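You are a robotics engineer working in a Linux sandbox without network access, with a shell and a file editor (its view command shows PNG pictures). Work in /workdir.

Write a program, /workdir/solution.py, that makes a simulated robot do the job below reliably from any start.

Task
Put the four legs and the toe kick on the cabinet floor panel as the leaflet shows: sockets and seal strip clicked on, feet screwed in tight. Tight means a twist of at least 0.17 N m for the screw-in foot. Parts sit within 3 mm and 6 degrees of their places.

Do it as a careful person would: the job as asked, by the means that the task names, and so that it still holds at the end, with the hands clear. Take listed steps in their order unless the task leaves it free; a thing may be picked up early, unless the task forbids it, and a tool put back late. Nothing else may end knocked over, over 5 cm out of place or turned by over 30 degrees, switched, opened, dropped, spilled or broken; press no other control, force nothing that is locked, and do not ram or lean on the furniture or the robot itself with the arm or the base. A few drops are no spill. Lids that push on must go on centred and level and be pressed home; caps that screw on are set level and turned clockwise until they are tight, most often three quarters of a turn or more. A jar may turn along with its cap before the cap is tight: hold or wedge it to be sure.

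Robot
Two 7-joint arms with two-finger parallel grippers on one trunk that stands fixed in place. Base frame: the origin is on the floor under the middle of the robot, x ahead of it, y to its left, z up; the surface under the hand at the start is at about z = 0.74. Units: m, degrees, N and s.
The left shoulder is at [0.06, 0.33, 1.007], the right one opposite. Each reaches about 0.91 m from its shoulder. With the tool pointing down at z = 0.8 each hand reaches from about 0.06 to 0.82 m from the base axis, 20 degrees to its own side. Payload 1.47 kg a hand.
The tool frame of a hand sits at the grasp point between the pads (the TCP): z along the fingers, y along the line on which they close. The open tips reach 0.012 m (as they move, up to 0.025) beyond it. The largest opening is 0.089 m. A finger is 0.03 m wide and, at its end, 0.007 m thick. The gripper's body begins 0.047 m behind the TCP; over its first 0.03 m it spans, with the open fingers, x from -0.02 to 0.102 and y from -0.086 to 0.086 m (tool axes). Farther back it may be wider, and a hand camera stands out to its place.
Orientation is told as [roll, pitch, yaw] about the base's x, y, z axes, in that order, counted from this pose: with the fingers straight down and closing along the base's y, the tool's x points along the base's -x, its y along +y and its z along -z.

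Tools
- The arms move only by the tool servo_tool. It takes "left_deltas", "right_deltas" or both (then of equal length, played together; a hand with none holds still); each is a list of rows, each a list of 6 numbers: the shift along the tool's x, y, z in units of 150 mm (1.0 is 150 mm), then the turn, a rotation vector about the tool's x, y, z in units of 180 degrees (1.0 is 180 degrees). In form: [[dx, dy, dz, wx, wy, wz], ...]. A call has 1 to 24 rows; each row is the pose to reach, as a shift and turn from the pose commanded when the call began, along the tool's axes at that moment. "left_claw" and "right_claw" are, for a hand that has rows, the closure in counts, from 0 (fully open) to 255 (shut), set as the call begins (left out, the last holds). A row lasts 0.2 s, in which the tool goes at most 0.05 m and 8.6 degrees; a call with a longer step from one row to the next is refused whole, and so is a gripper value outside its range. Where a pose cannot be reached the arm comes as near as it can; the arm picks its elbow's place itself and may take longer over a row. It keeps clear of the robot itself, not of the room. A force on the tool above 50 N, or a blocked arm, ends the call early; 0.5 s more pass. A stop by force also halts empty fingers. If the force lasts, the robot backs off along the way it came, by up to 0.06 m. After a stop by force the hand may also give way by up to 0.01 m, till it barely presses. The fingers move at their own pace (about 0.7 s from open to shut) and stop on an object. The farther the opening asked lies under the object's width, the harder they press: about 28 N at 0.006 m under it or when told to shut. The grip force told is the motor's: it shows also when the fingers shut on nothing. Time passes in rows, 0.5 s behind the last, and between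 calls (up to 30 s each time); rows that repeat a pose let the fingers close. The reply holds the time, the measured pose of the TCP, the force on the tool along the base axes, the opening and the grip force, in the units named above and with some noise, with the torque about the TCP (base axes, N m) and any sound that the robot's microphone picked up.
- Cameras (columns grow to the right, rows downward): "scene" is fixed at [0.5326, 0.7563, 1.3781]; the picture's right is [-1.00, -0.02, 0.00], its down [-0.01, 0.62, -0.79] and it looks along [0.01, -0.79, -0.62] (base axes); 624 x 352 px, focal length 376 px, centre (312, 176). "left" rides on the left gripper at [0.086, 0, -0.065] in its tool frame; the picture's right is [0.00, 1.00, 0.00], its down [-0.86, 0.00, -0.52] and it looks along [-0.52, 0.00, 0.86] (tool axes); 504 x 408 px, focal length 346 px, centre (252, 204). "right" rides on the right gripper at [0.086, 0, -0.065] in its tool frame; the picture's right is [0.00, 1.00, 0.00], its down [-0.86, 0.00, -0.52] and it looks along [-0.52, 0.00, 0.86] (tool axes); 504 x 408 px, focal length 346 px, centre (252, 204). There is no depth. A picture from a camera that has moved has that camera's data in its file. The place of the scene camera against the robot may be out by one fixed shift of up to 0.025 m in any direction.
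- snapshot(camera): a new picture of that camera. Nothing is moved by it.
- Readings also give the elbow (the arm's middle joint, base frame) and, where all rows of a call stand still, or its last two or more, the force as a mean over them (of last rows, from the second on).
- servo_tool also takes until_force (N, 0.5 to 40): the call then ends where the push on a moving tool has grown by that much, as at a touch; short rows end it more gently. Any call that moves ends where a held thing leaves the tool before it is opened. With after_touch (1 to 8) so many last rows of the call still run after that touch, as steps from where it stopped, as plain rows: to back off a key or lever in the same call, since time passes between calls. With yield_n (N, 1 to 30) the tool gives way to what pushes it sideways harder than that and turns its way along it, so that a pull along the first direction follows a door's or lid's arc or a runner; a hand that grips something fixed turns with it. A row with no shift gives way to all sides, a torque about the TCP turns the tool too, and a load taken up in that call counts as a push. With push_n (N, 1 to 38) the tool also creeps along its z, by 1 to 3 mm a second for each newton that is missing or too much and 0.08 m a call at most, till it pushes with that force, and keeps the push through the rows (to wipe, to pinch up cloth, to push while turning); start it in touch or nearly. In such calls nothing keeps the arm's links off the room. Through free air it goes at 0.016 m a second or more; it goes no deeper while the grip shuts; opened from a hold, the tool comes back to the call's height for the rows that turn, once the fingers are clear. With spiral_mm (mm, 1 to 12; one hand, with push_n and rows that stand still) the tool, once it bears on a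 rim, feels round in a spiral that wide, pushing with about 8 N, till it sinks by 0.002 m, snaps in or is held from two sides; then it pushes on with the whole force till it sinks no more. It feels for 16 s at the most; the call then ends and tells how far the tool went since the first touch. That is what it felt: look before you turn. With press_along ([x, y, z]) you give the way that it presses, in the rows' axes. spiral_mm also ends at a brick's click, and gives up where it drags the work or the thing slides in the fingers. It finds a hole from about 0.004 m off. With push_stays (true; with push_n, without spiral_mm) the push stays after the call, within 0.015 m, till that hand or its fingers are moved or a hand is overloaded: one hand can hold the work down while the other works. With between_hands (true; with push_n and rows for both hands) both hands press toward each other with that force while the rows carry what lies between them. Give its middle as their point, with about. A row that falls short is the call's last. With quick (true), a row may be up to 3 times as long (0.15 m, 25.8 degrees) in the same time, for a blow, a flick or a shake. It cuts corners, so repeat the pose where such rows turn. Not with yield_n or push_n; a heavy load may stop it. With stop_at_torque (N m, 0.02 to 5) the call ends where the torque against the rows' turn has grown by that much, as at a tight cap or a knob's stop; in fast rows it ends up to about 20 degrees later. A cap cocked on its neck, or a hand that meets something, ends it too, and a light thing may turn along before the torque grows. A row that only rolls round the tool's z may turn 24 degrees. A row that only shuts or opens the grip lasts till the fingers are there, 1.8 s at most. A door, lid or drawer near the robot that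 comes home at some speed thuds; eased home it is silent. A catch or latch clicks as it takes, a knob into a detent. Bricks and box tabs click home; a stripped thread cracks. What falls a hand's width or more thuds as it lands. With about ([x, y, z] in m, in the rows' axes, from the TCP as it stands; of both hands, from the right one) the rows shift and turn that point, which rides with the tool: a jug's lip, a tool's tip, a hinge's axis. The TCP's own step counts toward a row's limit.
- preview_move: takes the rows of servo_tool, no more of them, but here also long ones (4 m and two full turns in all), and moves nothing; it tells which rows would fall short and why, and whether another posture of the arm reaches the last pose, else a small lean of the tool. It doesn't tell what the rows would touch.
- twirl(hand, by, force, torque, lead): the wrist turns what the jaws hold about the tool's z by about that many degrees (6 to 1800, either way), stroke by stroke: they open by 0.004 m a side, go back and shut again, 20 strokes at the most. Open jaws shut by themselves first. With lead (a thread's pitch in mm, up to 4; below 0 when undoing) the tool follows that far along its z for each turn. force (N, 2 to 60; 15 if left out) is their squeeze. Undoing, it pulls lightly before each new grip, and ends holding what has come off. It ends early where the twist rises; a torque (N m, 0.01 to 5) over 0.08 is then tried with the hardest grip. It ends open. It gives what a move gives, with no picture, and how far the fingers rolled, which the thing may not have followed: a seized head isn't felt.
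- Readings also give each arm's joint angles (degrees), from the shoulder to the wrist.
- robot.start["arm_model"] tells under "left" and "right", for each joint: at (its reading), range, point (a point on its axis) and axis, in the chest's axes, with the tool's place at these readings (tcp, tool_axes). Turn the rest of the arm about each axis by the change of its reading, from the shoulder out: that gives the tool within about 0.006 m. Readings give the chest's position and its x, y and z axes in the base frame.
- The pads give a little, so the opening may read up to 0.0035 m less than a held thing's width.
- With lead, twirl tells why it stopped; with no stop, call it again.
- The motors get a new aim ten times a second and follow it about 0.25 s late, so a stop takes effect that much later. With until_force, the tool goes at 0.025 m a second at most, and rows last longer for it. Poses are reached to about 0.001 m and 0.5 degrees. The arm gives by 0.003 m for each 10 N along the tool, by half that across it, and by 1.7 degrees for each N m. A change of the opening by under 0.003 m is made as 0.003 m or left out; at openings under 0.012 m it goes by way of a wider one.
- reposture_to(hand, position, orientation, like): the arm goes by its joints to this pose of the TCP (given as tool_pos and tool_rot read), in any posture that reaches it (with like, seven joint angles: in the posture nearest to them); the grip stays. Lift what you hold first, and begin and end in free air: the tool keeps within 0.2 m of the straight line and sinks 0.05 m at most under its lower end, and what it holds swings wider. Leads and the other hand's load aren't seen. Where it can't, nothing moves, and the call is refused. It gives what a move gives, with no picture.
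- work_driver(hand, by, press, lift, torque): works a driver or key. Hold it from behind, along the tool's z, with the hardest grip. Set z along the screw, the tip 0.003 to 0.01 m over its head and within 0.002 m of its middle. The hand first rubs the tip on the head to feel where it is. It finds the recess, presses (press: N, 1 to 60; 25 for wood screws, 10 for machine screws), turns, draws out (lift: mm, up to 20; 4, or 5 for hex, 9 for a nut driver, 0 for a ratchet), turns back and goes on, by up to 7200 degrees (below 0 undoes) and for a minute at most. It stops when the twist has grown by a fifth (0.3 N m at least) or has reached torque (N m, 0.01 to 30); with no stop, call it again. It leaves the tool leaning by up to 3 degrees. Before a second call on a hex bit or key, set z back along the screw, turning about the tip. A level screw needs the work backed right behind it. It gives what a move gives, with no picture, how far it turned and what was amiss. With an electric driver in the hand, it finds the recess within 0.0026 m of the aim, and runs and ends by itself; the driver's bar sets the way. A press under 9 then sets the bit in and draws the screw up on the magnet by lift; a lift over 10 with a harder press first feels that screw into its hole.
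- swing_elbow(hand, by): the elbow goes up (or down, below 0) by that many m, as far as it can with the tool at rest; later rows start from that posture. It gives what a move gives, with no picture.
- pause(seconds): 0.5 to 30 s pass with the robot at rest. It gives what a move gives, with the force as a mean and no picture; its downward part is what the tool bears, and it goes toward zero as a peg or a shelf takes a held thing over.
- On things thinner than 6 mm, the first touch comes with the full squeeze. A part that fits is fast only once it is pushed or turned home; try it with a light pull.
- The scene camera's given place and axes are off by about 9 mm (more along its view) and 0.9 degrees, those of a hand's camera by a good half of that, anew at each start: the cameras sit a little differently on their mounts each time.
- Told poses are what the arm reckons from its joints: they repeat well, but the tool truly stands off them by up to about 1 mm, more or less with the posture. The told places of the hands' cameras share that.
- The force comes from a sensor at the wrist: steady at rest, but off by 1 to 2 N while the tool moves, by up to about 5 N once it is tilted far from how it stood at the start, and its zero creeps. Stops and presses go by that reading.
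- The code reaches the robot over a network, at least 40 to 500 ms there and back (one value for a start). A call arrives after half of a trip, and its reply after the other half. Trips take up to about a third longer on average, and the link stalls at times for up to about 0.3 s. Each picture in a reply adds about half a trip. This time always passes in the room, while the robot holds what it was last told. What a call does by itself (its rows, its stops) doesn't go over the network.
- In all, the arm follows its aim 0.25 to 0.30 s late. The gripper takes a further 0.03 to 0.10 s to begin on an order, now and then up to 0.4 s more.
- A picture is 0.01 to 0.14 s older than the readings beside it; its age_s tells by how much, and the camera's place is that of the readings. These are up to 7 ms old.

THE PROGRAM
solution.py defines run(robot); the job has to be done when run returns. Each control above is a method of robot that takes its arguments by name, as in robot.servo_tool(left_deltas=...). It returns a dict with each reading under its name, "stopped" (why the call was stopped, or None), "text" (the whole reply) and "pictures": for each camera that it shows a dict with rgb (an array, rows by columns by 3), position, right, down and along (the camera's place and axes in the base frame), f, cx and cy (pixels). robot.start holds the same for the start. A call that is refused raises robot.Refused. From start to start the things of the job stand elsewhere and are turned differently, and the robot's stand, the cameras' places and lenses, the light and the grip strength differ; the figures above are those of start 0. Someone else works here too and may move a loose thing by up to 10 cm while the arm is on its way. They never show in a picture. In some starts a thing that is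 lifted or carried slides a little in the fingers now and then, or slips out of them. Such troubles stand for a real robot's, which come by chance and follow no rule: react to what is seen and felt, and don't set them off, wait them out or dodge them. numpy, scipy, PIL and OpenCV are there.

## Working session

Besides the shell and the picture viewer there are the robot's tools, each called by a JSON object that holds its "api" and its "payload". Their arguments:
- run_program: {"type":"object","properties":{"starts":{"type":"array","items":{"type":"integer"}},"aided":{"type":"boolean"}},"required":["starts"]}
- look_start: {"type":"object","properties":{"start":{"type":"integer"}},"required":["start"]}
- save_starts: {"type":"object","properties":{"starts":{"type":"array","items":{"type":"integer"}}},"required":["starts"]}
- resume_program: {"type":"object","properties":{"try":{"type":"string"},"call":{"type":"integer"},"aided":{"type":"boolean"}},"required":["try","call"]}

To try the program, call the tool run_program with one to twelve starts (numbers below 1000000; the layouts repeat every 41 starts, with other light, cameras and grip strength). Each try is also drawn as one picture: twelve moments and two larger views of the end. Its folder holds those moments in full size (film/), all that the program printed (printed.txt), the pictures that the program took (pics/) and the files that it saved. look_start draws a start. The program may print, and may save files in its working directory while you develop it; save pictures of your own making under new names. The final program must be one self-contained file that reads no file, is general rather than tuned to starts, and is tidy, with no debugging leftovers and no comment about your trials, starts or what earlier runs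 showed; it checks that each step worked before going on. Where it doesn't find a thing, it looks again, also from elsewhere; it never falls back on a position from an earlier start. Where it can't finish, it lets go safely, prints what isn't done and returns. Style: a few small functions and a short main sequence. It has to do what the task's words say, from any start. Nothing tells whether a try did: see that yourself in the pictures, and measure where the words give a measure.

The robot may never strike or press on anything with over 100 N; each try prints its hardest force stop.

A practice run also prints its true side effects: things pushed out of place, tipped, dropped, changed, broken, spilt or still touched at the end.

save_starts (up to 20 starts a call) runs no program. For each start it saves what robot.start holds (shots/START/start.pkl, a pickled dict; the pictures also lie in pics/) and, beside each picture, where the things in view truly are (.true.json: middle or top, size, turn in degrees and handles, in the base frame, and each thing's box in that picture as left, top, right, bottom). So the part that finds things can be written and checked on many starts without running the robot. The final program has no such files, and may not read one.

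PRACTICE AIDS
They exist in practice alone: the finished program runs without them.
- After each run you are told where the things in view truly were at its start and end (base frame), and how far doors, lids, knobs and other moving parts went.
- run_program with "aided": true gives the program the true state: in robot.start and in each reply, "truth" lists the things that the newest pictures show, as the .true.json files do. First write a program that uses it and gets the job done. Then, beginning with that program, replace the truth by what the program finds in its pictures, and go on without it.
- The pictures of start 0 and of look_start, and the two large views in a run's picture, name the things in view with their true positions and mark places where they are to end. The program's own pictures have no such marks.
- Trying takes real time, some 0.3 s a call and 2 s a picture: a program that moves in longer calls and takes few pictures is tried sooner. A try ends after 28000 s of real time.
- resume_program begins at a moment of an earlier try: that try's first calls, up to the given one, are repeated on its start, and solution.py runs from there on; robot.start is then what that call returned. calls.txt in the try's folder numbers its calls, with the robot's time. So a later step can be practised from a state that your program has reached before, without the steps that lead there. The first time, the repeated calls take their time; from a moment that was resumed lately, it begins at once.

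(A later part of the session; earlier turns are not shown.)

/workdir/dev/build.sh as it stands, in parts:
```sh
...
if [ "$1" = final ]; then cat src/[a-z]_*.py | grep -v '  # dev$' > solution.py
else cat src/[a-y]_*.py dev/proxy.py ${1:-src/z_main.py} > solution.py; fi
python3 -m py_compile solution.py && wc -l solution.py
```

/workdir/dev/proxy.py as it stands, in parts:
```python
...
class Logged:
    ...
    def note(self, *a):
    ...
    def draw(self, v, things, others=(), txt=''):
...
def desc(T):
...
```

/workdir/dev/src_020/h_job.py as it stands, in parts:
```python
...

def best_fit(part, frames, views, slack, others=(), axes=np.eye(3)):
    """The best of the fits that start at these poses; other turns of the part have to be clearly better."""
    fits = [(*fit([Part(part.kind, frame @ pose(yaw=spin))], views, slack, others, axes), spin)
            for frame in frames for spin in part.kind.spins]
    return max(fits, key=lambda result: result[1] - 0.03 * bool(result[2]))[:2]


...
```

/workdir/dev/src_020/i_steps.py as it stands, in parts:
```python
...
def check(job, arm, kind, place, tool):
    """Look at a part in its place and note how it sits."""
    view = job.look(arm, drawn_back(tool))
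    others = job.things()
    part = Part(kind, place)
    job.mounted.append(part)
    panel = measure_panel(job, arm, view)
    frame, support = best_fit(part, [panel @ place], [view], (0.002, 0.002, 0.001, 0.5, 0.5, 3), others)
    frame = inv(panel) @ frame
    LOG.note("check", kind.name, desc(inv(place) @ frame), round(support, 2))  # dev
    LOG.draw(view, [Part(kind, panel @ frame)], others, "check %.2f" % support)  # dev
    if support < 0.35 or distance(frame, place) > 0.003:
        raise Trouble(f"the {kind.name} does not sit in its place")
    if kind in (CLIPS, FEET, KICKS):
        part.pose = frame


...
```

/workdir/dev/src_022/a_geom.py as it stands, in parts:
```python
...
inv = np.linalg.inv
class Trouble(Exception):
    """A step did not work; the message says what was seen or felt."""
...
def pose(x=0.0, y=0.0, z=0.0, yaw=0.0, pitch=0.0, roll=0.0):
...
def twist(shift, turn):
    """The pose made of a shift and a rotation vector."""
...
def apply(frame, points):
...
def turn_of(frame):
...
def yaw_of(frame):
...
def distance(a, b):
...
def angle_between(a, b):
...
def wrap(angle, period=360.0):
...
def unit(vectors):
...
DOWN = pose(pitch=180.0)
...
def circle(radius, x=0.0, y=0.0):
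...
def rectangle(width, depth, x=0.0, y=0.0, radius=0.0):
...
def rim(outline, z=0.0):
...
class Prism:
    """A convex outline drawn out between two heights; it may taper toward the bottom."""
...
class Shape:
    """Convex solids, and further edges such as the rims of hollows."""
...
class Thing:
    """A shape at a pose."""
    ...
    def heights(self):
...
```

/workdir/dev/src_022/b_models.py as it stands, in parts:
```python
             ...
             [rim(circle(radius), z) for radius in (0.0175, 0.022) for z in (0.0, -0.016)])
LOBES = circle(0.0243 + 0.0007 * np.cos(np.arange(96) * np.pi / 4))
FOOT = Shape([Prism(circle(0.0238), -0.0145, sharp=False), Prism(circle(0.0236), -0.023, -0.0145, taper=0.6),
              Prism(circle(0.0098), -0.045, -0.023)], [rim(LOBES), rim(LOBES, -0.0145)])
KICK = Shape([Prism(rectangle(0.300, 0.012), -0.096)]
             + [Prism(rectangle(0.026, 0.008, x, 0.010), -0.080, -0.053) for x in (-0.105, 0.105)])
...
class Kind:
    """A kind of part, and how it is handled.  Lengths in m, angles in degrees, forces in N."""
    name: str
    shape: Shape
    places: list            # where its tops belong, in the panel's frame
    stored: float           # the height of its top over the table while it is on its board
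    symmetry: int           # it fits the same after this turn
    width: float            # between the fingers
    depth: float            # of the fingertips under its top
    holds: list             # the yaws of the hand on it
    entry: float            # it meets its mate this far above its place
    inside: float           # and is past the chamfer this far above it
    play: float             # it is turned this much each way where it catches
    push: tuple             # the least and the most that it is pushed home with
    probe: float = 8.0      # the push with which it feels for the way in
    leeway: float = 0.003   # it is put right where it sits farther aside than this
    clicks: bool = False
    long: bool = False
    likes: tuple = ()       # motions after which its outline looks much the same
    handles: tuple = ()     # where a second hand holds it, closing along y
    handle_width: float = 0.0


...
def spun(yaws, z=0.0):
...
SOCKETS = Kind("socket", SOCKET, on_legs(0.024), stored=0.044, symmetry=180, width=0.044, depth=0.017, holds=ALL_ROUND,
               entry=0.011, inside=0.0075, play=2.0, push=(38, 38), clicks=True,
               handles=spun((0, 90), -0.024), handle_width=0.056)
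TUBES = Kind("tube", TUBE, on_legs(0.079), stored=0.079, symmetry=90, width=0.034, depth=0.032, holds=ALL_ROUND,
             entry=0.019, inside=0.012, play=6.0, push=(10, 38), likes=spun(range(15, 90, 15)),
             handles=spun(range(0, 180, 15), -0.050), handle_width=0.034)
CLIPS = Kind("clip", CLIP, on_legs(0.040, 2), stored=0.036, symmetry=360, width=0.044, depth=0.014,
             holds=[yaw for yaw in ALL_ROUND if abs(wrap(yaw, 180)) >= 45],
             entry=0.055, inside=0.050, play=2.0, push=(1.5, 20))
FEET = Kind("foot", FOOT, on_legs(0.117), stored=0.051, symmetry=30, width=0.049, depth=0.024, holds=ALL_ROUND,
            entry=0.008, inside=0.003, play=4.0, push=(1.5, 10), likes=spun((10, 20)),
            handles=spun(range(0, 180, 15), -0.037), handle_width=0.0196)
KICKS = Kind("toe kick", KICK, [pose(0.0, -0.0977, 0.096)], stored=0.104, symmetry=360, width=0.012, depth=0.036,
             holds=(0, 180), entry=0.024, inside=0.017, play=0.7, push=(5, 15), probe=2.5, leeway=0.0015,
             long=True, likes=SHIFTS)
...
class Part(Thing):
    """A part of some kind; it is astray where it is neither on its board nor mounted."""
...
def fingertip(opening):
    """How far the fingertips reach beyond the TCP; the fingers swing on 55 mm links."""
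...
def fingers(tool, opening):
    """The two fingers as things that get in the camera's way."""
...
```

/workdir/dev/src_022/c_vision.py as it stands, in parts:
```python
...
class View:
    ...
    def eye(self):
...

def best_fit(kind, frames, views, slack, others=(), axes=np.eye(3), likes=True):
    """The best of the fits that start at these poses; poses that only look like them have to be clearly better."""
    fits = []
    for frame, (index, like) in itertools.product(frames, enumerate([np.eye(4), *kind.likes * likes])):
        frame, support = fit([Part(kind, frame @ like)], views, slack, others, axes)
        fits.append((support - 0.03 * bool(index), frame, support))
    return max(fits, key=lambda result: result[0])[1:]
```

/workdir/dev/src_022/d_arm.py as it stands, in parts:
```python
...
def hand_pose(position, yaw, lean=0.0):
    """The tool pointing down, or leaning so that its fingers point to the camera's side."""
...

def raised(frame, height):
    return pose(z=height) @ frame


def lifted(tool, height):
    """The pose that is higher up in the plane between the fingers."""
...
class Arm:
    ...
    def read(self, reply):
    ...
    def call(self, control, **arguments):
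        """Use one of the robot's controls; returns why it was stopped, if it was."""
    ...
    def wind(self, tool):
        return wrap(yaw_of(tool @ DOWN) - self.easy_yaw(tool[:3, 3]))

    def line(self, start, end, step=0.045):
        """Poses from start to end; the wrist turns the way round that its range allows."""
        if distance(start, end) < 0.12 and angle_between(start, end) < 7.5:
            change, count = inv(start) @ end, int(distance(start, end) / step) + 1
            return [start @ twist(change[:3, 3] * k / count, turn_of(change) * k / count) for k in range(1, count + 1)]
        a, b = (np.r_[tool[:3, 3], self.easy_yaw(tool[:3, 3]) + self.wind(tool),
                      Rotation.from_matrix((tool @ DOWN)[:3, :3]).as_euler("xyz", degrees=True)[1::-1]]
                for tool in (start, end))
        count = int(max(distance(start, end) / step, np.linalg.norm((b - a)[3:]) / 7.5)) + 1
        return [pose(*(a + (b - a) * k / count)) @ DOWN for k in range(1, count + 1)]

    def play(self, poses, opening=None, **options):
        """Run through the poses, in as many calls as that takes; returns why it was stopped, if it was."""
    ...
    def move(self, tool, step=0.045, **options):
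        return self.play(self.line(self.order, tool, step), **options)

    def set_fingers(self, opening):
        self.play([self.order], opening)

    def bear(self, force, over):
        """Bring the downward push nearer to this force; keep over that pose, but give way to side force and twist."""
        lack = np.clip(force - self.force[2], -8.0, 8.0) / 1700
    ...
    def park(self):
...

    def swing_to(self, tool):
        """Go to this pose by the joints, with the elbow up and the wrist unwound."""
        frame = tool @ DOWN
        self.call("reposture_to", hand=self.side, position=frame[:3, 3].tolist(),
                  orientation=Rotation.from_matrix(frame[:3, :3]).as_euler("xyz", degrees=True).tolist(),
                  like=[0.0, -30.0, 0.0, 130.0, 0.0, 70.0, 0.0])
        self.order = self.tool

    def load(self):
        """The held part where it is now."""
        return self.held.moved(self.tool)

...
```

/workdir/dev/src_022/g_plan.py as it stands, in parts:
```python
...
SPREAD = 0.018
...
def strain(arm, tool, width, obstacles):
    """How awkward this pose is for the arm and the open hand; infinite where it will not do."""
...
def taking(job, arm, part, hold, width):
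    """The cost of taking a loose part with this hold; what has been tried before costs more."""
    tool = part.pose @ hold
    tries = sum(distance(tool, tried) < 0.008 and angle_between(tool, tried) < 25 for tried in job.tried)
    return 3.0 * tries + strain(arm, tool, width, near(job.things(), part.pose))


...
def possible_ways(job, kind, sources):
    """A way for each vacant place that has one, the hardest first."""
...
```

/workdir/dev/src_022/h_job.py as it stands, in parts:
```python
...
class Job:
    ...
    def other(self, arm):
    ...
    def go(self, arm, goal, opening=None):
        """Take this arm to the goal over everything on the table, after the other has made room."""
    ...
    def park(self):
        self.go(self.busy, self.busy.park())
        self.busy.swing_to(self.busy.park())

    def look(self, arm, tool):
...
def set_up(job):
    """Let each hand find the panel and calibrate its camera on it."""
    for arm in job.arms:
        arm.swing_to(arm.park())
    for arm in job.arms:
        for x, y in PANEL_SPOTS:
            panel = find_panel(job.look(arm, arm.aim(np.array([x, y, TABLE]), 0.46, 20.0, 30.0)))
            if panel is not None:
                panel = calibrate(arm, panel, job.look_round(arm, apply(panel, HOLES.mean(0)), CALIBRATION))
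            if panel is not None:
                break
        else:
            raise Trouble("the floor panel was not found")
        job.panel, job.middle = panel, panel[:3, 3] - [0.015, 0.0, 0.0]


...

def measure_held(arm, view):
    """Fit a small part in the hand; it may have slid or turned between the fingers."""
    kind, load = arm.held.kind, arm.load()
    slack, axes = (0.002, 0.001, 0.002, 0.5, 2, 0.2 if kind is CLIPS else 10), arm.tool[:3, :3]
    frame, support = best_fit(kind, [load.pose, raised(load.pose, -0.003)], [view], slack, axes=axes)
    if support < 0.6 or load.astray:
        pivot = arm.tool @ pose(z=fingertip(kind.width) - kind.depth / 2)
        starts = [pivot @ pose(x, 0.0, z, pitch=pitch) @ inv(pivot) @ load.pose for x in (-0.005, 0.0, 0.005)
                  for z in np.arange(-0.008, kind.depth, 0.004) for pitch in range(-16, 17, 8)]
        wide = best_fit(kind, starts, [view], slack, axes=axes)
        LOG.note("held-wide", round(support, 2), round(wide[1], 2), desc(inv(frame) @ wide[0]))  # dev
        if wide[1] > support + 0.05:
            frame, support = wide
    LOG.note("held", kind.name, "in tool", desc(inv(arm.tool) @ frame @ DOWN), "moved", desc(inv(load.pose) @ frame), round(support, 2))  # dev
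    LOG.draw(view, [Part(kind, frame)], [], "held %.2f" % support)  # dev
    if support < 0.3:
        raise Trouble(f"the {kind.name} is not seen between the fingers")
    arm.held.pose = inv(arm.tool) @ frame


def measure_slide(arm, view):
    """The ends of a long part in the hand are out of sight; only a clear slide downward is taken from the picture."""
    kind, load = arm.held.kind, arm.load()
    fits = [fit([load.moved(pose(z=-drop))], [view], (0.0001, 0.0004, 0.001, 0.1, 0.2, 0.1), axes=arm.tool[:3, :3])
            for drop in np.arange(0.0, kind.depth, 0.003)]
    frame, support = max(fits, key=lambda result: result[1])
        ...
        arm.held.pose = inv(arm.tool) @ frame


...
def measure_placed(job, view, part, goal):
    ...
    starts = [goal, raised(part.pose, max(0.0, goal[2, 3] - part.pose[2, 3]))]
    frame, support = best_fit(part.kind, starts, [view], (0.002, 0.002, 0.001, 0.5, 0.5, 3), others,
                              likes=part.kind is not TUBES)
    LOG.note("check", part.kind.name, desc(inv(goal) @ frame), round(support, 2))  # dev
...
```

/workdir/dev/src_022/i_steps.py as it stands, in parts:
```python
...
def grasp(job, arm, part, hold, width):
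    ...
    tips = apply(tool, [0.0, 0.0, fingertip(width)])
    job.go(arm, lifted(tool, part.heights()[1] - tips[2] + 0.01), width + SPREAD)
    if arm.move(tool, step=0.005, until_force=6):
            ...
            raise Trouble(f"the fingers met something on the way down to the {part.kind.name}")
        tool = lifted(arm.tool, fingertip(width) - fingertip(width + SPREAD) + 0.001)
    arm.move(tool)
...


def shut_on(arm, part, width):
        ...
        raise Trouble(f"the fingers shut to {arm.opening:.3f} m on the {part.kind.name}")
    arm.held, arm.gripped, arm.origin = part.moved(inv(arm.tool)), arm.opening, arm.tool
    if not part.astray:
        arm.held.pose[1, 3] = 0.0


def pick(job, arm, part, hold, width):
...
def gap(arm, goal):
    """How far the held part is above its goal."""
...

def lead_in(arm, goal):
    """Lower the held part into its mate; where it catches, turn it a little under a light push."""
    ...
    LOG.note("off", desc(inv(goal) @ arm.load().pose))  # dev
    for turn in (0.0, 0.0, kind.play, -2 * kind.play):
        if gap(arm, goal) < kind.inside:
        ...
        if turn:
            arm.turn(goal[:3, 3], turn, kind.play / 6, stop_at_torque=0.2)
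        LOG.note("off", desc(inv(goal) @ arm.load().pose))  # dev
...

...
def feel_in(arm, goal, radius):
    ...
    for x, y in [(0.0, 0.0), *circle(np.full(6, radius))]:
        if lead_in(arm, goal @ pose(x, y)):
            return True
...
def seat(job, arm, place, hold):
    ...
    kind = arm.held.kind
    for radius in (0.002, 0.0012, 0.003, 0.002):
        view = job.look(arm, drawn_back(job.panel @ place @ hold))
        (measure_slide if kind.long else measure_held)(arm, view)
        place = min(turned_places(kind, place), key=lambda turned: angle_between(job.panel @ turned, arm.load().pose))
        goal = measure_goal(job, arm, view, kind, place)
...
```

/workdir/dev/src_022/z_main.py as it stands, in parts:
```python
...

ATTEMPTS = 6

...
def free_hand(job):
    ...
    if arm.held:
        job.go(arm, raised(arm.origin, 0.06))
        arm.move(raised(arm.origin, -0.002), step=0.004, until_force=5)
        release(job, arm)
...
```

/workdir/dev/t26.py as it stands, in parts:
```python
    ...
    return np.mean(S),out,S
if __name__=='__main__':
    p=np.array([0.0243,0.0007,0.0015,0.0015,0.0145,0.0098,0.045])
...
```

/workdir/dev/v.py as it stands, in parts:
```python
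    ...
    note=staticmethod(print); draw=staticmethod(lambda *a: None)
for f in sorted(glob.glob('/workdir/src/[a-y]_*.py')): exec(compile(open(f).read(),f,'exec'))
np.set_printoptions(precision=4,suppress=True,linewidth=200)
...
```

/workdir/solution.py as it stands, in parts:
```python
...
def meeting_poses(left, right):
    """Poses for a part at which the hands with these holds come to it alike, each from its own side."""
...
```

```bash
cd /workdir; cat > dev/ed1.py <<'E'
import re
def sub(f,a,b,n=1):
    p='/workdir/src/'+f; s=open(p).read(); assert s.count(a)>=1,(f,a); assert n==0 or s.count(a)==n,(f,a,s.count(a)); open(p,'w').write(s.replace(a,b))
if __name__=='__main__':
    sub('b_models.py','''LOBES = circle(0.0243 + 0.0007 * np.cos(np.arange(96) * np.pi / 4))
FOOT = Shape([Prism(circle(0.0238), -0.0145, sharp=False), Prism(circle(0.0236), -0.023, -0.0145, taper=0.6),
              Prism(circle(0.0098), -0.045, -0.023)], [rim(LOBES), rim(LOBES, -0.0145)])
''','''LOBES = 0.0243 + 0.0007 * np.cos(np.arange(96) * np.pi / 4)
FOOT = Shape([Prism(circle(0.0230), -0.002, sharp=False), Prism(circle(0.0236), -0.014, -0.0018, sharp=False),
              Prism(circle(0.0236), -0.023, -0.014, sharp=False, taper=0.6), Prism(circle(0.0104), -0.0445, -0.023)],
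             [rim(circle(LOBES - 0.0006)), rim(circle(LOBES), -0.0018), rim(circle(LOBES), -0.014),
              rim(circle(0.0142), -0.023)])
''')
    sub('b_models.py','''    play: float             # it is turned this much each way where it catches
''','''    turns: tuple            # it is turned by these angles, one after the other, where it catches
''')
    sub('b_models.py','''    clicks: bool = False
''','''    spin: float = 10.0      # how far a picture of it in the hand may change its yaw
    clicks: bool = False
''')
    sub('b_models.py','play=2.0, push=(38, 38)','turns=(2, -4), push=(38, 38)')
    sub('b_models.py','''play=6.0, push=(10, 38), likes=spun(range(15, 90, 15)),
             handles=spun(range(0, 180, 15), -0.050)''','''turns=(6, -12, -39, 90), push=(10, 38), spin=1.5,
             handles=spun(range(0, 180, 10), -0.050)''')
    sub('b_models.py','play=2.0, push=(1.5, 20))','turns=(2, -4), push=(1.5, 20), spin=0.2)')
    sub('b_models.py','play=4.0,','turns=(4, -8),')
    sub('b_models.py','handles=spun(range(0, 180, 15), -0.037), handle_width=0.0196','handles=spun(range(0, 180, 10), -0.037), handle_width=0.0205')
    sub('b_models.py','play=0.7,','turns=(0.7, -1.4),',2)
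    sub('c_vision.py','axes=np.eye(3), likes=True):','axes=np.eye(3)):')
    sub('c_vision.py','*kind.likes * likes]','*kind.likes]')
    sub('h_job.py','''(0.002, 0.002, 0.001, 0.5, 0.5, 3), others,
                              likes=part.kind is not TUBES)''','''(0.002, 0.002, 0.001, 0.5, 0.5, 3), others)''')
    s=open('/workdir/src/h_job.py').read()
    a=s.index('def measure_held'); b=s.index('def measure_slide')
    s=s[:a]+'''def measure_held(arm, view, untouched):
    """Fit a small part in the hand; it may have slid between the fingers, and a touch may have tilted it."""
    kind, load = arm.held.kind, arm.load()
    slack = (0.002, 0.001, 0.002, 0.5, 0.5 if untouched and not load.astray else 2.5, kind.spin)
    spins = spun(range(0, 90, 10) if kind is TUBES and load.astray else [0])
    starts = [raised(load.pose, z) @ spin for z in (0.0, -0.003) for spin in spins]
    frame, support = best_fit(kind, starts, [view], slack, axes=arm.tool[:3, :3])
    pivot = arm.tool @ pose(z=fingertip(kind.width) - kind.depth / 2)
    for pitches, margin in ((0,), 0.07), ((-14, -7, 7, 14), 0.15):
        if support < 0.6:
            starts = [pivot @ pose(x, 0.0, z, pitch=pitch) @ inv(pivot) @ load.pose for pitch in pitches
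                      for x in np.arange(-0.008, 0.009, 0.004) for z in np.arange(-0.008, kind.depth, 0.004)]
            wide = best_fit(kind, starts, [view], slack, axes=arm.tool[:3, :3])
            LOG.note("held-wide", round(support, 2), round(wide[1], 2), desc(inv(frame) @ wide[0]))  # dev
            frame, support = wide if wide[1] > support + margin else (frame, support)
    LOG.note("held", kind.name, "in tool", desc(inv(arm.tool) @ frame @ DOWN), "moved", desc(inv(load.pose) @ frame), round(support, 2))  # dev
    LOG.draw(view, [Part(kind, frame)], [], "held %.2f" % support)  # dev
    if support < 0.3:
        raise Trouble(f"the {kind.name} is not seen between the fingers")
    arm.held.pose = inv(arm.tool) @ frame


'''+s[b:]
    open('/workdir/src/h_job.py','w').write(s)
    sub('h_job.py','''        self.go(self.busy, self.busy.park())
        self.busy.swing_to(self.busy.park())
''','''        self.go(self.busy, self.busy.park())
        self.busy.unwind()
''')
    sub('h_job.py','arm.swing_to(arm.park())','arm.unwind()')
    # arm
    sub('d_arm.py','''def raised(frame, height):''','''def hand_yaw(tool):
    """The yaw that the hand would have if it were tipped the shortest way to point down."""
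    frame = tool @ DOWN
    return np.degrees(np.arctan2(frame[1, 0] - frame[0, 1], frame[0, 0] + frame[1, 1]))


def raised(frame, height):''')
    sub('d_arm.py','wrap(yaw_of(tool @ DOWN) - self.easy_yaw','wrap(hand_yaw(tool) - self.easy_yaw')
    sub('d_arm.py','''                      Rotation.from_matrix((tool @ DOWN)[:3, :3]).as_euler("xyz", degrees=True)[1::-1]]
                for tool in (start, end))
        count = int(max(distance(start, end) / step, np.linalg.norm((b - a)[3:]) / 7.5)) + 1
        return [pose(*(a + (b - a) * k / count)) @ DOWN for k in range(1, count + 1)]
''','''                      np.degrees(turn_of(pose(yaw=-hand_yaw(tool)) @ tool @ DOWN))] for tool in (start, end))
        count = int(max(distance(start, end) / step, np.abs(b - a)[3] / 7.5 + np.linalg.norm((b - a)[4:]) / 10,
                        np.linalg.norm((b - a)[3:]) / 7.5)) + 1
        return [pose(*row[:4]) @ twist([0, 0, 0], np.radians(row[4:])) @ DOWN for row in np.linspace(a, b, count + 1)[1:]]
''')
    s=open('/workdir/src/d_arm.py').read()
    a=s.index('    def swing_to'); b=s.index('    def load')
    s=s[:a]+'''    def unwind(self):
        """Go to the parking pose by the joints, with the elbow up and the wrist in the middle of its range."""
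        with contextlib.suppress(Trouble):
            self.call("reposture_to", hand=self.side, position=self.park()[:3, 3].tolist(), orientation=[0, 0, 180],
                      like=[0, -30, 0, 130, 0, 70, 0])
        self.order = self.tool

'''+s[b:]
    open('/workdir/src/d_arm.py','w').write(s)
    sub('d_arm.py','''        return self.play(self.line(self.order, tool, step), **options)
''','''        return self.play(self.line(self.order, tool, step), **options)

    def reach(self, tool, step=0.03, **options):
        """Move straight to a pose that has to be met."""
        if self.move(tool, step, **options) or distance(self.tool, tool) > 0.005 or angle_between(self.tool, tool) > 4:
            raise Trouble(f"the {self.side} hand does not get to its pose")
''')
    # plan
    sub('g_plan.py','return 3.0 * tries + strain(arm, tool, width, near','return 3.0 * tries + strain(arm, tool, max(width, part.kind.width), near')
    # steps
    sub('i_steps.py','''    tool = part.pose @ hold
    job.tried.append(tool)''','''    tool, opening = part.pose @ hold, max(width, part.kind.width) + SPREAD
    job.tried.append(tool)''')
    sub('i_steps.py','tips[2] + 0.01), width + SPREAD)','tips[2] + 0.01), opening)')
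    sub('i_steps.py','fingertip(width) - fingertip(width + SPREAD) + 0.001','fingertip(width) - fingertip(opening) + 0.001')
    sub('i_steps.py','arm.opening, arm.tool\n','arm.opening, part.pose\n')
    sub('i_steps.py','def lead_in(arm, goal):','def lead_in(arm, goal, turns):')
    sub('i_steps.py','in (0.0, 0.0, kind.play, -2 * kind.play):','in (0.0, 0.0, *turns):')
    sub('i_steps.py','turn, kind.play / 6, stop','turn, turns[0] / 6, stop')
    sub('i_steps.py','lead_in(arm, goal @ pose(x, y))','lead_in(arm, goal @ pose(x, y), kind.turns[:2] if x or y else kind.turns)')
    sub('i_steps.py','''    for radius in (0.002, 0.0012, 0.003, 0.002):''','''    for attempt, radius in enumerate((0.002, 0.0012, 0.003, 0.002)):''')
    sub('i_steps.py','''        (measure_slide if kind.long else measure_held)(arm, view)
''','''        if kind.long:
            measure_slide(arm, view)
        else:
            measure_held(arm, view, untouched=attempt == 0)
''')
    sub('z_main.py','''        job.go(arm, raised(arm.origin, 0.06))
        arm.move(raised(arm.origin, -0.002), step''','''        tool = arm.origin @ inv(arm.held.pose)
        job.go(arm, raised(tool, 0.06))
        arm.move(raised(tool, -0.002), step''')
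    sub('z_main.py','ATTEMPTS = 6','ATTEMPTS = 8')
E
python3 dev/ed1.py
cat > src/j_hand.py <<'E'
# ---------------------------------------------------------------- righting a fallen part between the two hands

BODY = Shape([Prism(rectangle(0.122, 0.150, 0.041), -0.100, -0.047), Prism(circle(np.full(12, 0.05)), -0.200, -0.077)])
MEETING = [pose(0.50, 0.0, 1.04, pitch=pitch) for pitch in range(0, 360, 15)]


def surface(things):
    return np.vstack([apply(thing.pose, prism.rims[::2, :3]) for thing in things for prism in thing.shape.prisms])


def handle_holds(part):
    """The holds from above on the handles of a fallen part that clear the rest of it and what it lies on."""
    width = part.kind.handle_width
    for handle, turn, lean in itertools.product(part.kind.handles, (0, 180), (0, 15, -15, 30, -30)):
        frame = part.pose @ handle
        x, y, z = frame[:3, 1]
        if abs(z) < 0.4:
            tool = (pose(*frame[:3, 3], np.degrees(np.arctan2(-x, y)), roll=np.degrees(np.arcsin(z)))
                    @ hand_pose([0, 0, 0], turn, lean) @ pose(z=0.008 - fingertip(width)))
            tool = lifted(tool, max(0.0, part.heights()[0] + 0.002 - surface(fingers(tool, width))[:, 2].min()))
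            if part.gap(surface(fingers(tool, width + 0.008))) > 0.002:
                yield inv(part.pose) @ tool


def hands_gap(kind, giving, taking_hold):
    """The least room between the hand that gives a part and the hand that takes it."""
    hands = [fingers(hold, width + SPREAD / 2) + [Thing(BODY, hold)]
             for hold, width in ((giving, kind.handle_width), (taking_hold, kind.width))]
    return min(thing.gap(points) for hand, points in zip(hands, map(surface, hands[::-1])) for thing in hand)


def meeting(taker, giving, hold):
    """The cost and the part's pose for the hands to meet, each from its own side, the cameras away from the robot."""
    left, right = (hold, giving) if taker.side == "left" else (giving, hold)
    frame = pose(*(left[:3, 3] + right[:3, 3]) / 2)
    across = unit(right[:3, 2] - left[:3, 2])
    ahead = unit(np.cross(across, left[:3, 0]))
    frame[:3, :3] = np.column_stack([ahead, across, np.cross(ahead, across)])
    frames = np.array(MEETING) @ inv(frame)
    tools = np.array([frames @ left, frames @ right])
    costs = (0.5 * (1 - tools[..., 0, 0]) ** 2 + 2 * (1 + tools[..., 2, 2]) ** 2).sum(0)
    costs[(tools[..., 0, 0].min(0) < -0.5) | (tools[..., 2, 2].max(0) > 0.2)] = np.inf
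    return costs.min(), frames[costs.argmin()]


def handover_ways(job, part):
    """The ways in which one hand lifts the part by a handle and the other takes it by its top."""
    kind, holds, lifts = part.kind, list(handle_holds(part)), {}
    for arm in job.arms:
        options = [(taking(job, job.other(arm), part, hold, kind.handle_width), hold) for hold in holds]
        lifts[arm] = sorted((option for option in options if option[0] < np.inf), key=lambda option: option[0])[:10]

    def sources(arm, hold):
        for cost, giving in lifts[arm]:
            cost += meeting(arm, giving, hold)[0]
            if cost < np.inf and (room := hands_gap(kind, giving, hold)) > 0.002:
                yield cost + 0.01 / room, giving

    return possible_ways(job, kind, sources)


def beside(arm, tool):
    """The upright pose from which an arm tips its hand over to this one."""
    return hand_pose([0.46, 0.7 * arm.shoulder[1], 1.06], hand_yaw(tool))


def pass_across(giver, taker, tool):
    """The taker comes in along its fingers, takes over, and goes back the way it came."""
    kind = giver.held.kind
    taker.reach(tool @ pose(z=-0.04), step=0.02)
    try:
        taker.reach(tool, step=0.005, until_force=5)
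        shut_on(taker, giver.load(), kind.width)
        giver.held = None
        giver.set_fingers(giver.opening + SPREAD)
    finally:
        taker.move(tool @ pose(z=-0.08), step=0.01, opening=None if taker.held else kind.width + SPREAD)


def hand_over(job, part, way):
    kind, taker, giver = part.kind, way.arm, job.other(way.arm)
    pick(job, giver, part, way.source, kind.handle_width)
    giving = inv(giver.held.pose)
    frame = meeting(taker, giving, way.hold)[1]
    job.go(giver, beside(giver, frame @ giving))
    try:
        taker.move(beside(taker, frame @ way.hold), opening=kind.width + SPREAD)
        giver.reach(frame @ giving)
        taker.reach(frame @ way.hold @ pose(z=-0.10))
        pass_across(giver, taker, giver.load().pose @ way.hold)
    finally:
        job.busy = taker if taker.held else giver
        idle = job.other(job.busy)
        idle.move(beside(idle, idle.order), step=0.03)
        idle.move(idle.park())
        idle.unwind()
        job.busy.move(beside(job.busy, job.busy.order), step=0.03)
    taker.origin = pose(*apply(job.panel, [0, 0, -kind.shape.corners[:, 2].min()]), yaw_of(taker.load().pose))


E
cat dev/t22.py; cat dev/drop_main.py | head -50
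```

```text
exec(open('/workdir/dev/rv.py').read())
LOG.note=staticmethod(lambda *a:None)
class R: start=pickle.load(open('/workdir/shots/5/start.pkl','rb'))
def mk(n):
    job=Job(R); st=state('021_start5',n); job.panel=st['panel']; job.mounted=[Part(KINDS[k],f) for k,f in st['mounted']]; job.loose=[Part(KINDS[k],f,a) for k,f,a in st['loose']]; return job
def lay(kind,xy,z,att):
    c=apply(att,kind.shape.corners); m=(c.min(0)+c.max(0))/2
    return Part(kind,pose(xy[0]-m[0],xy[1]-m[1],z-c[:,2].min())@att,True)
for kind,n,tilts in ((SOCKETS,140,(180,75)),(TUBES,262,(90,180)),(FEET,450,(65,100,180)),(STRIPS,704,(180,90))):
    for tilt in tilts:
        for yaw in (0,70,140,210,280):
            job=mk(n); job.loose.remove([p for p in job.loose if p.kind is kind][0])
            p=lay(kind,(0.60,0.0) if kind is not STRIPS else (0.55,-0.27),0.758,pose(yaw=yaw,roll=tilt)); job.loose.append(p)
            t=time.time(); ways=handover_ways(job,p)
            if ways:
                w=ways[-1]; g=w.source; giver=job.other(w.arm)
                M=meeting_poses(*((g,w.hold) if giver.side=='left' else (w.hold,g)))[0]
                print(kind.name,tilt,yaw,len(ways),w.arm.side,'cost %.1f room %.1f'%(w.cost,1000*hands_gap(kind,g,w.hold)),'angle %.0f'%np.degrees(np.arccos(g[:3,2]@w.hold[:3,2])),'giver z',(M@g)[:3,2].round(1),'x',(M@g)[:3,0].round(1),'taker x',(M@w.hold)[:3,0].round(1),'%.1fs'%(time.time()-t),flush=True)
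            else: print(kind.name,tilt,yaw,'none %.1fs'%(time.time()-t),flush=True)
def run(robot):
    import pickle, random
    robot = Logged(robot)
    job = Job(robot)
    set_up(job)
    random.seed(int(job.panel[0, 3] * 1e5))
    pickle.dump(dict(mounts=[a.mount for a in job.arms], panel=job.panel, loose=[(KINDS.index(p.kind), p.pose) for p in job.loose]), open('setup.pkl', 'wb'))
    for kind in (KICKS, STRIPS, SOCKETS, TUBES, FEET, CLIPS):
        if kind is KICKS and random.random() < 0.6:
            continue
        try:
            way = best_way(job, kind, random.choice(kind.places))
            if way[0] == np.inf:
                continue
            _, arm, part, hold, place = way
            pick(job, arm, part, hold)
            hang = arm.tool[2, 3] - arm.load().heights()[0]
            height = TABLE + KICKS.stored + hang + 0.03
            goal = drawn_back(job.panel @ place @ hold)
            up = [raised(t, max(0, height - t[2, 3])) for t in (arm.order, goal)]
            arm.move(arm.within_reach(up[0]))
            path = [arm.within_reach(t) for t in arm.line(arm.order, up[1], 0.04)]
            k = random.randrange(1, len(path) + 1)
            arm.play(path[:k])
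            LOG.note('DROP', kind.name, desc(arm.load().pose))
            arm.held = None
            arm.play(path[k:] or path[-1:], OPEN)
        except Trouble as t:
            print(t)
            job.busy.held = None
            job.busy.set_fingers(OPEN)
            job.busy.move(raised(job.busy.order, 0.05))
    out = []
    for arm, y in ((job.arms[0], 0.31), (job.arms[0], 0.0), (job.arms[1], -0.31)):
        side = np.sign(arm.shoulder[1])
        middle = job.panel[:3, 3] + [-0.015, y, 0.0]
        for wind, lean in ((-70, 25), (0, 15), (70, 15)):
            job.go(arm, arm.aim(middle, 0.40, wind * side, lean), OPEN)
            robot.pause(seconds=0.5)
            r = robot.snapshot(camera=arm.side)
            out.append(dict(side=arm.side, picture=r['pictures'][arm.side], truth=r.get('truth'), tool=arm.tool, middle=middle))
    pickle.dump(out, open('views.pkl', 'wb'))
```

```bash
cd /workdir; python3 - <<'E'
import sys; sys.path.insert(0,'/workdir/dev')
from ed1 import sub
sub('d_arm.py','''        count = int(max(distance(start, end) / step, np.abs(b - a)[3] / 7.5 + np.linalg.norm((b - a)[4:]) / 10,
                        np.linalg.norm((b - a)[3:]) / 7.5)) + 1
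''','''        count = int(max(distance(start, end) / step, (abs(b[3] - a[3]) + np.linalg.norm(b[4:] - a[4:])) / 8)) + 1
''')
s=open('/workdir/dev/t22.py').read()
s=s.replace("M=meeting_poses(*((g,w.hold) if giver.side=='left' else (w.hold,g)))[0]","mc,M=meeting(w.arm,g,w.hold)").replace("'cost %.1f room %.1f'%(w.cost,","'cost %.1f (%.1f) room %.1f'%(w.cost,mc,").replace("(65,100,180)","(67,144,180)")
open('/workdir/dev/t22.py','w').write(s)
E
time python3 dev/t22.py
```

```text
socket 180 0 2 left cost 3.1 (2.5) room 21.1 angle 150 giver z [ 0.1  1.  -0.2] x [ 0.3 -0.3 -0.9] taker x [ 1.  -0.   0.3] 5.3s
socket 180 70 2 left cost 3.1 (2.5) room 21.1 angle 150 giver z [ 0.1  1.  -0.2] x [ 0.3 -0.3 -0.9] taker x [1.  0.  0.3] 5.4s
socket 180 140 2 left cost 3.1 (2.5) room 21.1 angle 150 giver z [ 0.1  1.  -0.2] x [ 0.3 -0.3 -0.9] taker x [1.  0.  0.3] 5.3s
socket 180 210 2 left cost 3.1 (2.5) room 21.1 angle 150 giver z [ 0.1  1.  -0.2] x [ 0.2 -0.3 -0.9] taker x [ 1.  -0.   0.3] 5.5s
socket 180 280 2 left cost 3.1 (2.5) room 21.1 angle 150 giver z [ 0.1  1.  -0.2] x [ 0.3 -0.3 -0.9] taker x [ 1.  -0.   0.3] 5.2s
socket 75 0 2 left cost 1.6 (0.7) room 16.8 angle 90 giver z [ 0.2  0.7 -0.7] x [ 0.2 -0.7 -0.7] taker x [1.  0.  0.3] 2.3s
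socket 75 70 2 left cost 1.9 (0.7) room 16.8 angle 90 giver z [ 0.2  0.7 -0.7] x [ 0.2 -0.7 -0.7] taker x [1.  0.  0.3] 2.2s
socket 75 140 2 right cost 1.8 (0.7) room 16.8 angle 90 giver z [ 0.2 -0.7 -0.7] x [ 0.2  0.7 -0.7] taker x [1.  0.  0.3] 1.9s
socket 75 210 2 left cost 1.4 (0.7) room 16.8 angle 90 giver z [ 0.2  0.7 -0.7] x [ 0.2 -0.7 -0.7] taker x [1.  0.  0.3] 2.2s
socket 75 280 2 right cost 2.9 (0.7) room 16.8 angle 90 giver z [ 0.2 -0.7 -0.7] x [ 0.2  0.7 -0.7] taker x [1.  0.  0.3] 3.0s
tube 90 0 2 left cost 1.9 (0.7) room 10.1 angle 90 giver z [ 0.2  0.7 -0.7] x [ 0.2 -0.7 -0.7] taker x [1.  0.  0.3] 4.7s
tube 90 70 2 left cost 2.0 (1.0) room 11.2 angle 105 giver z [-0.2  0.8 -0.6] x [0.2 0.6 0.8] taker x [ 1.   0.  -0.3] 4.9s
tube 90 140 2 left cost 2.0 (1.0) room 11.2 angle 105 giver z [-0.2  0.8 -0.6] x [0.2 0.6 0.8] taker x [ 1.   0.  -0.3] 4.9s
tube 90 210 2 left cost 1.9 (0.6) room 8.4 angle 75 giver z [ 0.2  0.6 -0.8] x [ 0.2 -0.8 -0.6] taker x [1.  0.  0.3] 4.6s
tube 90 280 2 left cost 1.9 (0.7) room 10.1 angle 90 giver z [ 0.2  0.7 -0.7] x [ 0.2 -0.7 -0.7] taker x [1.  0.  0.3] 4.4s
tube 180 0 2 left cost 3.3 (2.5) room 14.6 angle 150 giver z [ 0.1  1.  -0.2] x [ 0.3 -0.3 -0.9] taker x [ 1.  -0.   0.3] 8.7s
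tube 180 70 2 left cost 3.3 (2.5) room 14.6 angle 150 giver z [ 0.1  1.  -0.2] x [ 0.3 -0.3 -0.9] taker x [1.  0.  0.3] 8.4s
tube 180 140 2 left cost 3.3 (2.5) room 14.6 angle 150 giver z [ 0.1  1.  -0.2] x [ 0.3 -0.3 -0.9] taker x [1.  0.  0.3] 8.7s
tube 180 210 2 left cost 3.3 (2.5) room 14.6 angle 150 giver z [ 0.1  1.  -0.2] x [ 0.3 -0.3 -0.9] taker x [ 1.  -0.   0.3] 8.9s
tube 180 280 2 left cost 3.3 (2.5) room 14.6 angle 150 giver z [ 0.1  1.  -0.2] x [ 0.3 -0.3 -0.9] taker x [ 1.  -0.   0.3] 8.5s
foot 67 0 3 right cost 3.7 (0.8) room 4.7 angle 97 giver z [ 0.2 -0.7 -0.6] x [ 0.2  0.7 -0.7] taker x [1.  0.  0.3] 3.9s
foot 67 70 3 left cost 3.6 (0.8) room 4.7 angle 97 giver z [ 0.2  0.7 -0.6] x [ 0.2 -0.7 -0.7] taker x [1.  0.  0.3] 4.5s
foot 67 140 3 left cost 3.6 (1.5) room 5.0 angle 97 giver z [-0.   0.7 -0.7] x [-0.   0.7  0.7] taker x [ 0.   0.7 -0.7] 3.9s
foot 67 210 3 left cost 3.6 (1.5) room 5.0 angle 97 giver z [ 0.   0.7 -0.7] x [-0.   0.7  0.7] taker x [ 0.   0.7 -0.7] 3.3s
foot 67 280 none 3.2s
foot 144 0 3 left cost 2.7 (1.7) room 11.0 angle 129 giver z [ 0.1  0.9 -0.4] x [ 0.2 -0.4 -0.9] taker x [1.  0.  0.3] 10.9s
foot 144 70 3 left cost 2.8 (1.7) room 11.0 angle 129 giver z [-0.1  0.9 -0.4] x [0.2 0.4 0.9] taker x [ 1.   0.  -0.3] 11.6s
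foot 144 140 3 right cost 3.0 (1.7) room 11.0 angle 129 giver z [ 0.1 -0.9 -0.4] x [ 0.2  0.4 -0.9] taker x [1.  0.  0.3] 11.4s
foot 144 210 3 left cost 2.7 (1.7) room 11.0 angle 129 giver z [-0.1  0.9 -0.4] x [0.2 0.4 0.9] taker x [ 1.   0.  -0.3] 10.0s
foot 144 280 3 left cost 2.7 (1.7) room 11.0 angle 129 giver z [ 0.1  0.9 -0.4] x [ 0.2 -0.4 -0.9] taker x [1.  0.  0.3] 10.1s
foot 180 0 3 left cost 3.4 (2.5) room 14.1 angle 150 giver z [ 0.1  1.  -0.2] x [ 0.3 -0.3 -0.9] taker x [1.  0.  0.3] 12.9s
foot 180 70 3 left cost 3.4 (2.5) room 14.1 angle 150 giver z [ 0.1  1.  -0.2] x [ 0.3 -0.3 -0.9] taker x [1.  0.  0.3] 13.0s
foot 180 140 3 left cost 3.4 (2.5) room 14.1 angle 150 giver z [ 0.1  1.  -0.2] x [ 0.3 -0.3 -0.9] taker x [1.  0.  0.3] 13.9s
foot 180 210 3 left cost 3.4 (2.5) room 14.1 angle 150 giver z [ 0.1  1.  -0.2] x [ 0.3 -0.3 -0.9] taker x [1.  0.  0.3] 13.7s
foot 180 280 3 left cost 3.4 (2.5) room 14.1 angle 150 giver z [ 0.1  1.  -0.2] x [ 0.3 -0.3 -0.9] taker x [1.  0.  0.3] 13.6s
seal strip 180 0 1 left cost 3.7 (2.7) room 25.3 angle 150 giver z [ 0.1  1.  -0.2] x [ 0.5 -0.3 -0.8] taker x [ 0.5  0.3 -0.8] 0.3s
seal strip 180 70 1 left cost 3.7 (2.7) room 25.3 angle 150 giver z [-0.1  1.  -0.2] x [0.5 0.3 0.8] taker x [ 0.5 -0.3  0.8] 0.3s
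seal strip 180 140 1 left cost 3.7 (2.7) room 25.3 angle 150 giver z [-0.1  1.  -0.2] x [0.5 0.3 0.8] taker x [ 0.5 -0.3  0.8] 0.3s
seal strip 180 210 1 left cost 3.7 (2.7) room 25.3 angle 150 giver z [ 0.1  1.  -0.2] x [ 0.5 -0.3 -0.8] taker x [ 0.5  0.3 -0.8] 0.2s
seal strip 180 280 1 left cost 3.7 (2.7) room 25.3 angle 150 giver z [ 0.1  1.  -0.2] x [ 0.5 -0.3 -0.8] taker x [ 0.5  0.3 -0.8] 0.3s
seal strip 90 0 1 right cost 2.1 (0.4) room 15.0 angle 90 giver z [ 0.  -0.7 -0.7] x [1. 0. 0.] taker x [ 0.9 -0.4 -0.4] 0.2s
seal strip 90 70 1 left cost 4.2 (3.1) room 26.4 angle 90 giver z [ 0.7  0.7 -0.3] x [-0.4 -0.  -0.9] taker x [0.7 0.4 0.7] 0.3s
seal strip 90 140 1 left cost 1.7 (0.4) room 15.0 angle 90 giver z [ 0.1  0.7 -0.7] x [ 1.  -0.   0.1] taker x [ 0.9  0.4 -0.2] 0.2s
seal strip 90 210 1 left cost 1.7 (0.4) room 15.0 angle 90 giver z [ 0.1  0.7 -0.7] x [ 1.  -0.   0.1] taker x [ 0.9  0.4 -0.2] 0.1s
seal strip 90 280 1 right cost 2.0 (0.4) room 15.0 angle 90 giver z [ 0.  -0.7 -0.7] x [ 1. -0.  0.] taker x [ 0.9 -0.4 -0.4] 0.2s
real	4m7.747s
user	4m7.749s
sys	0m0.048s
```

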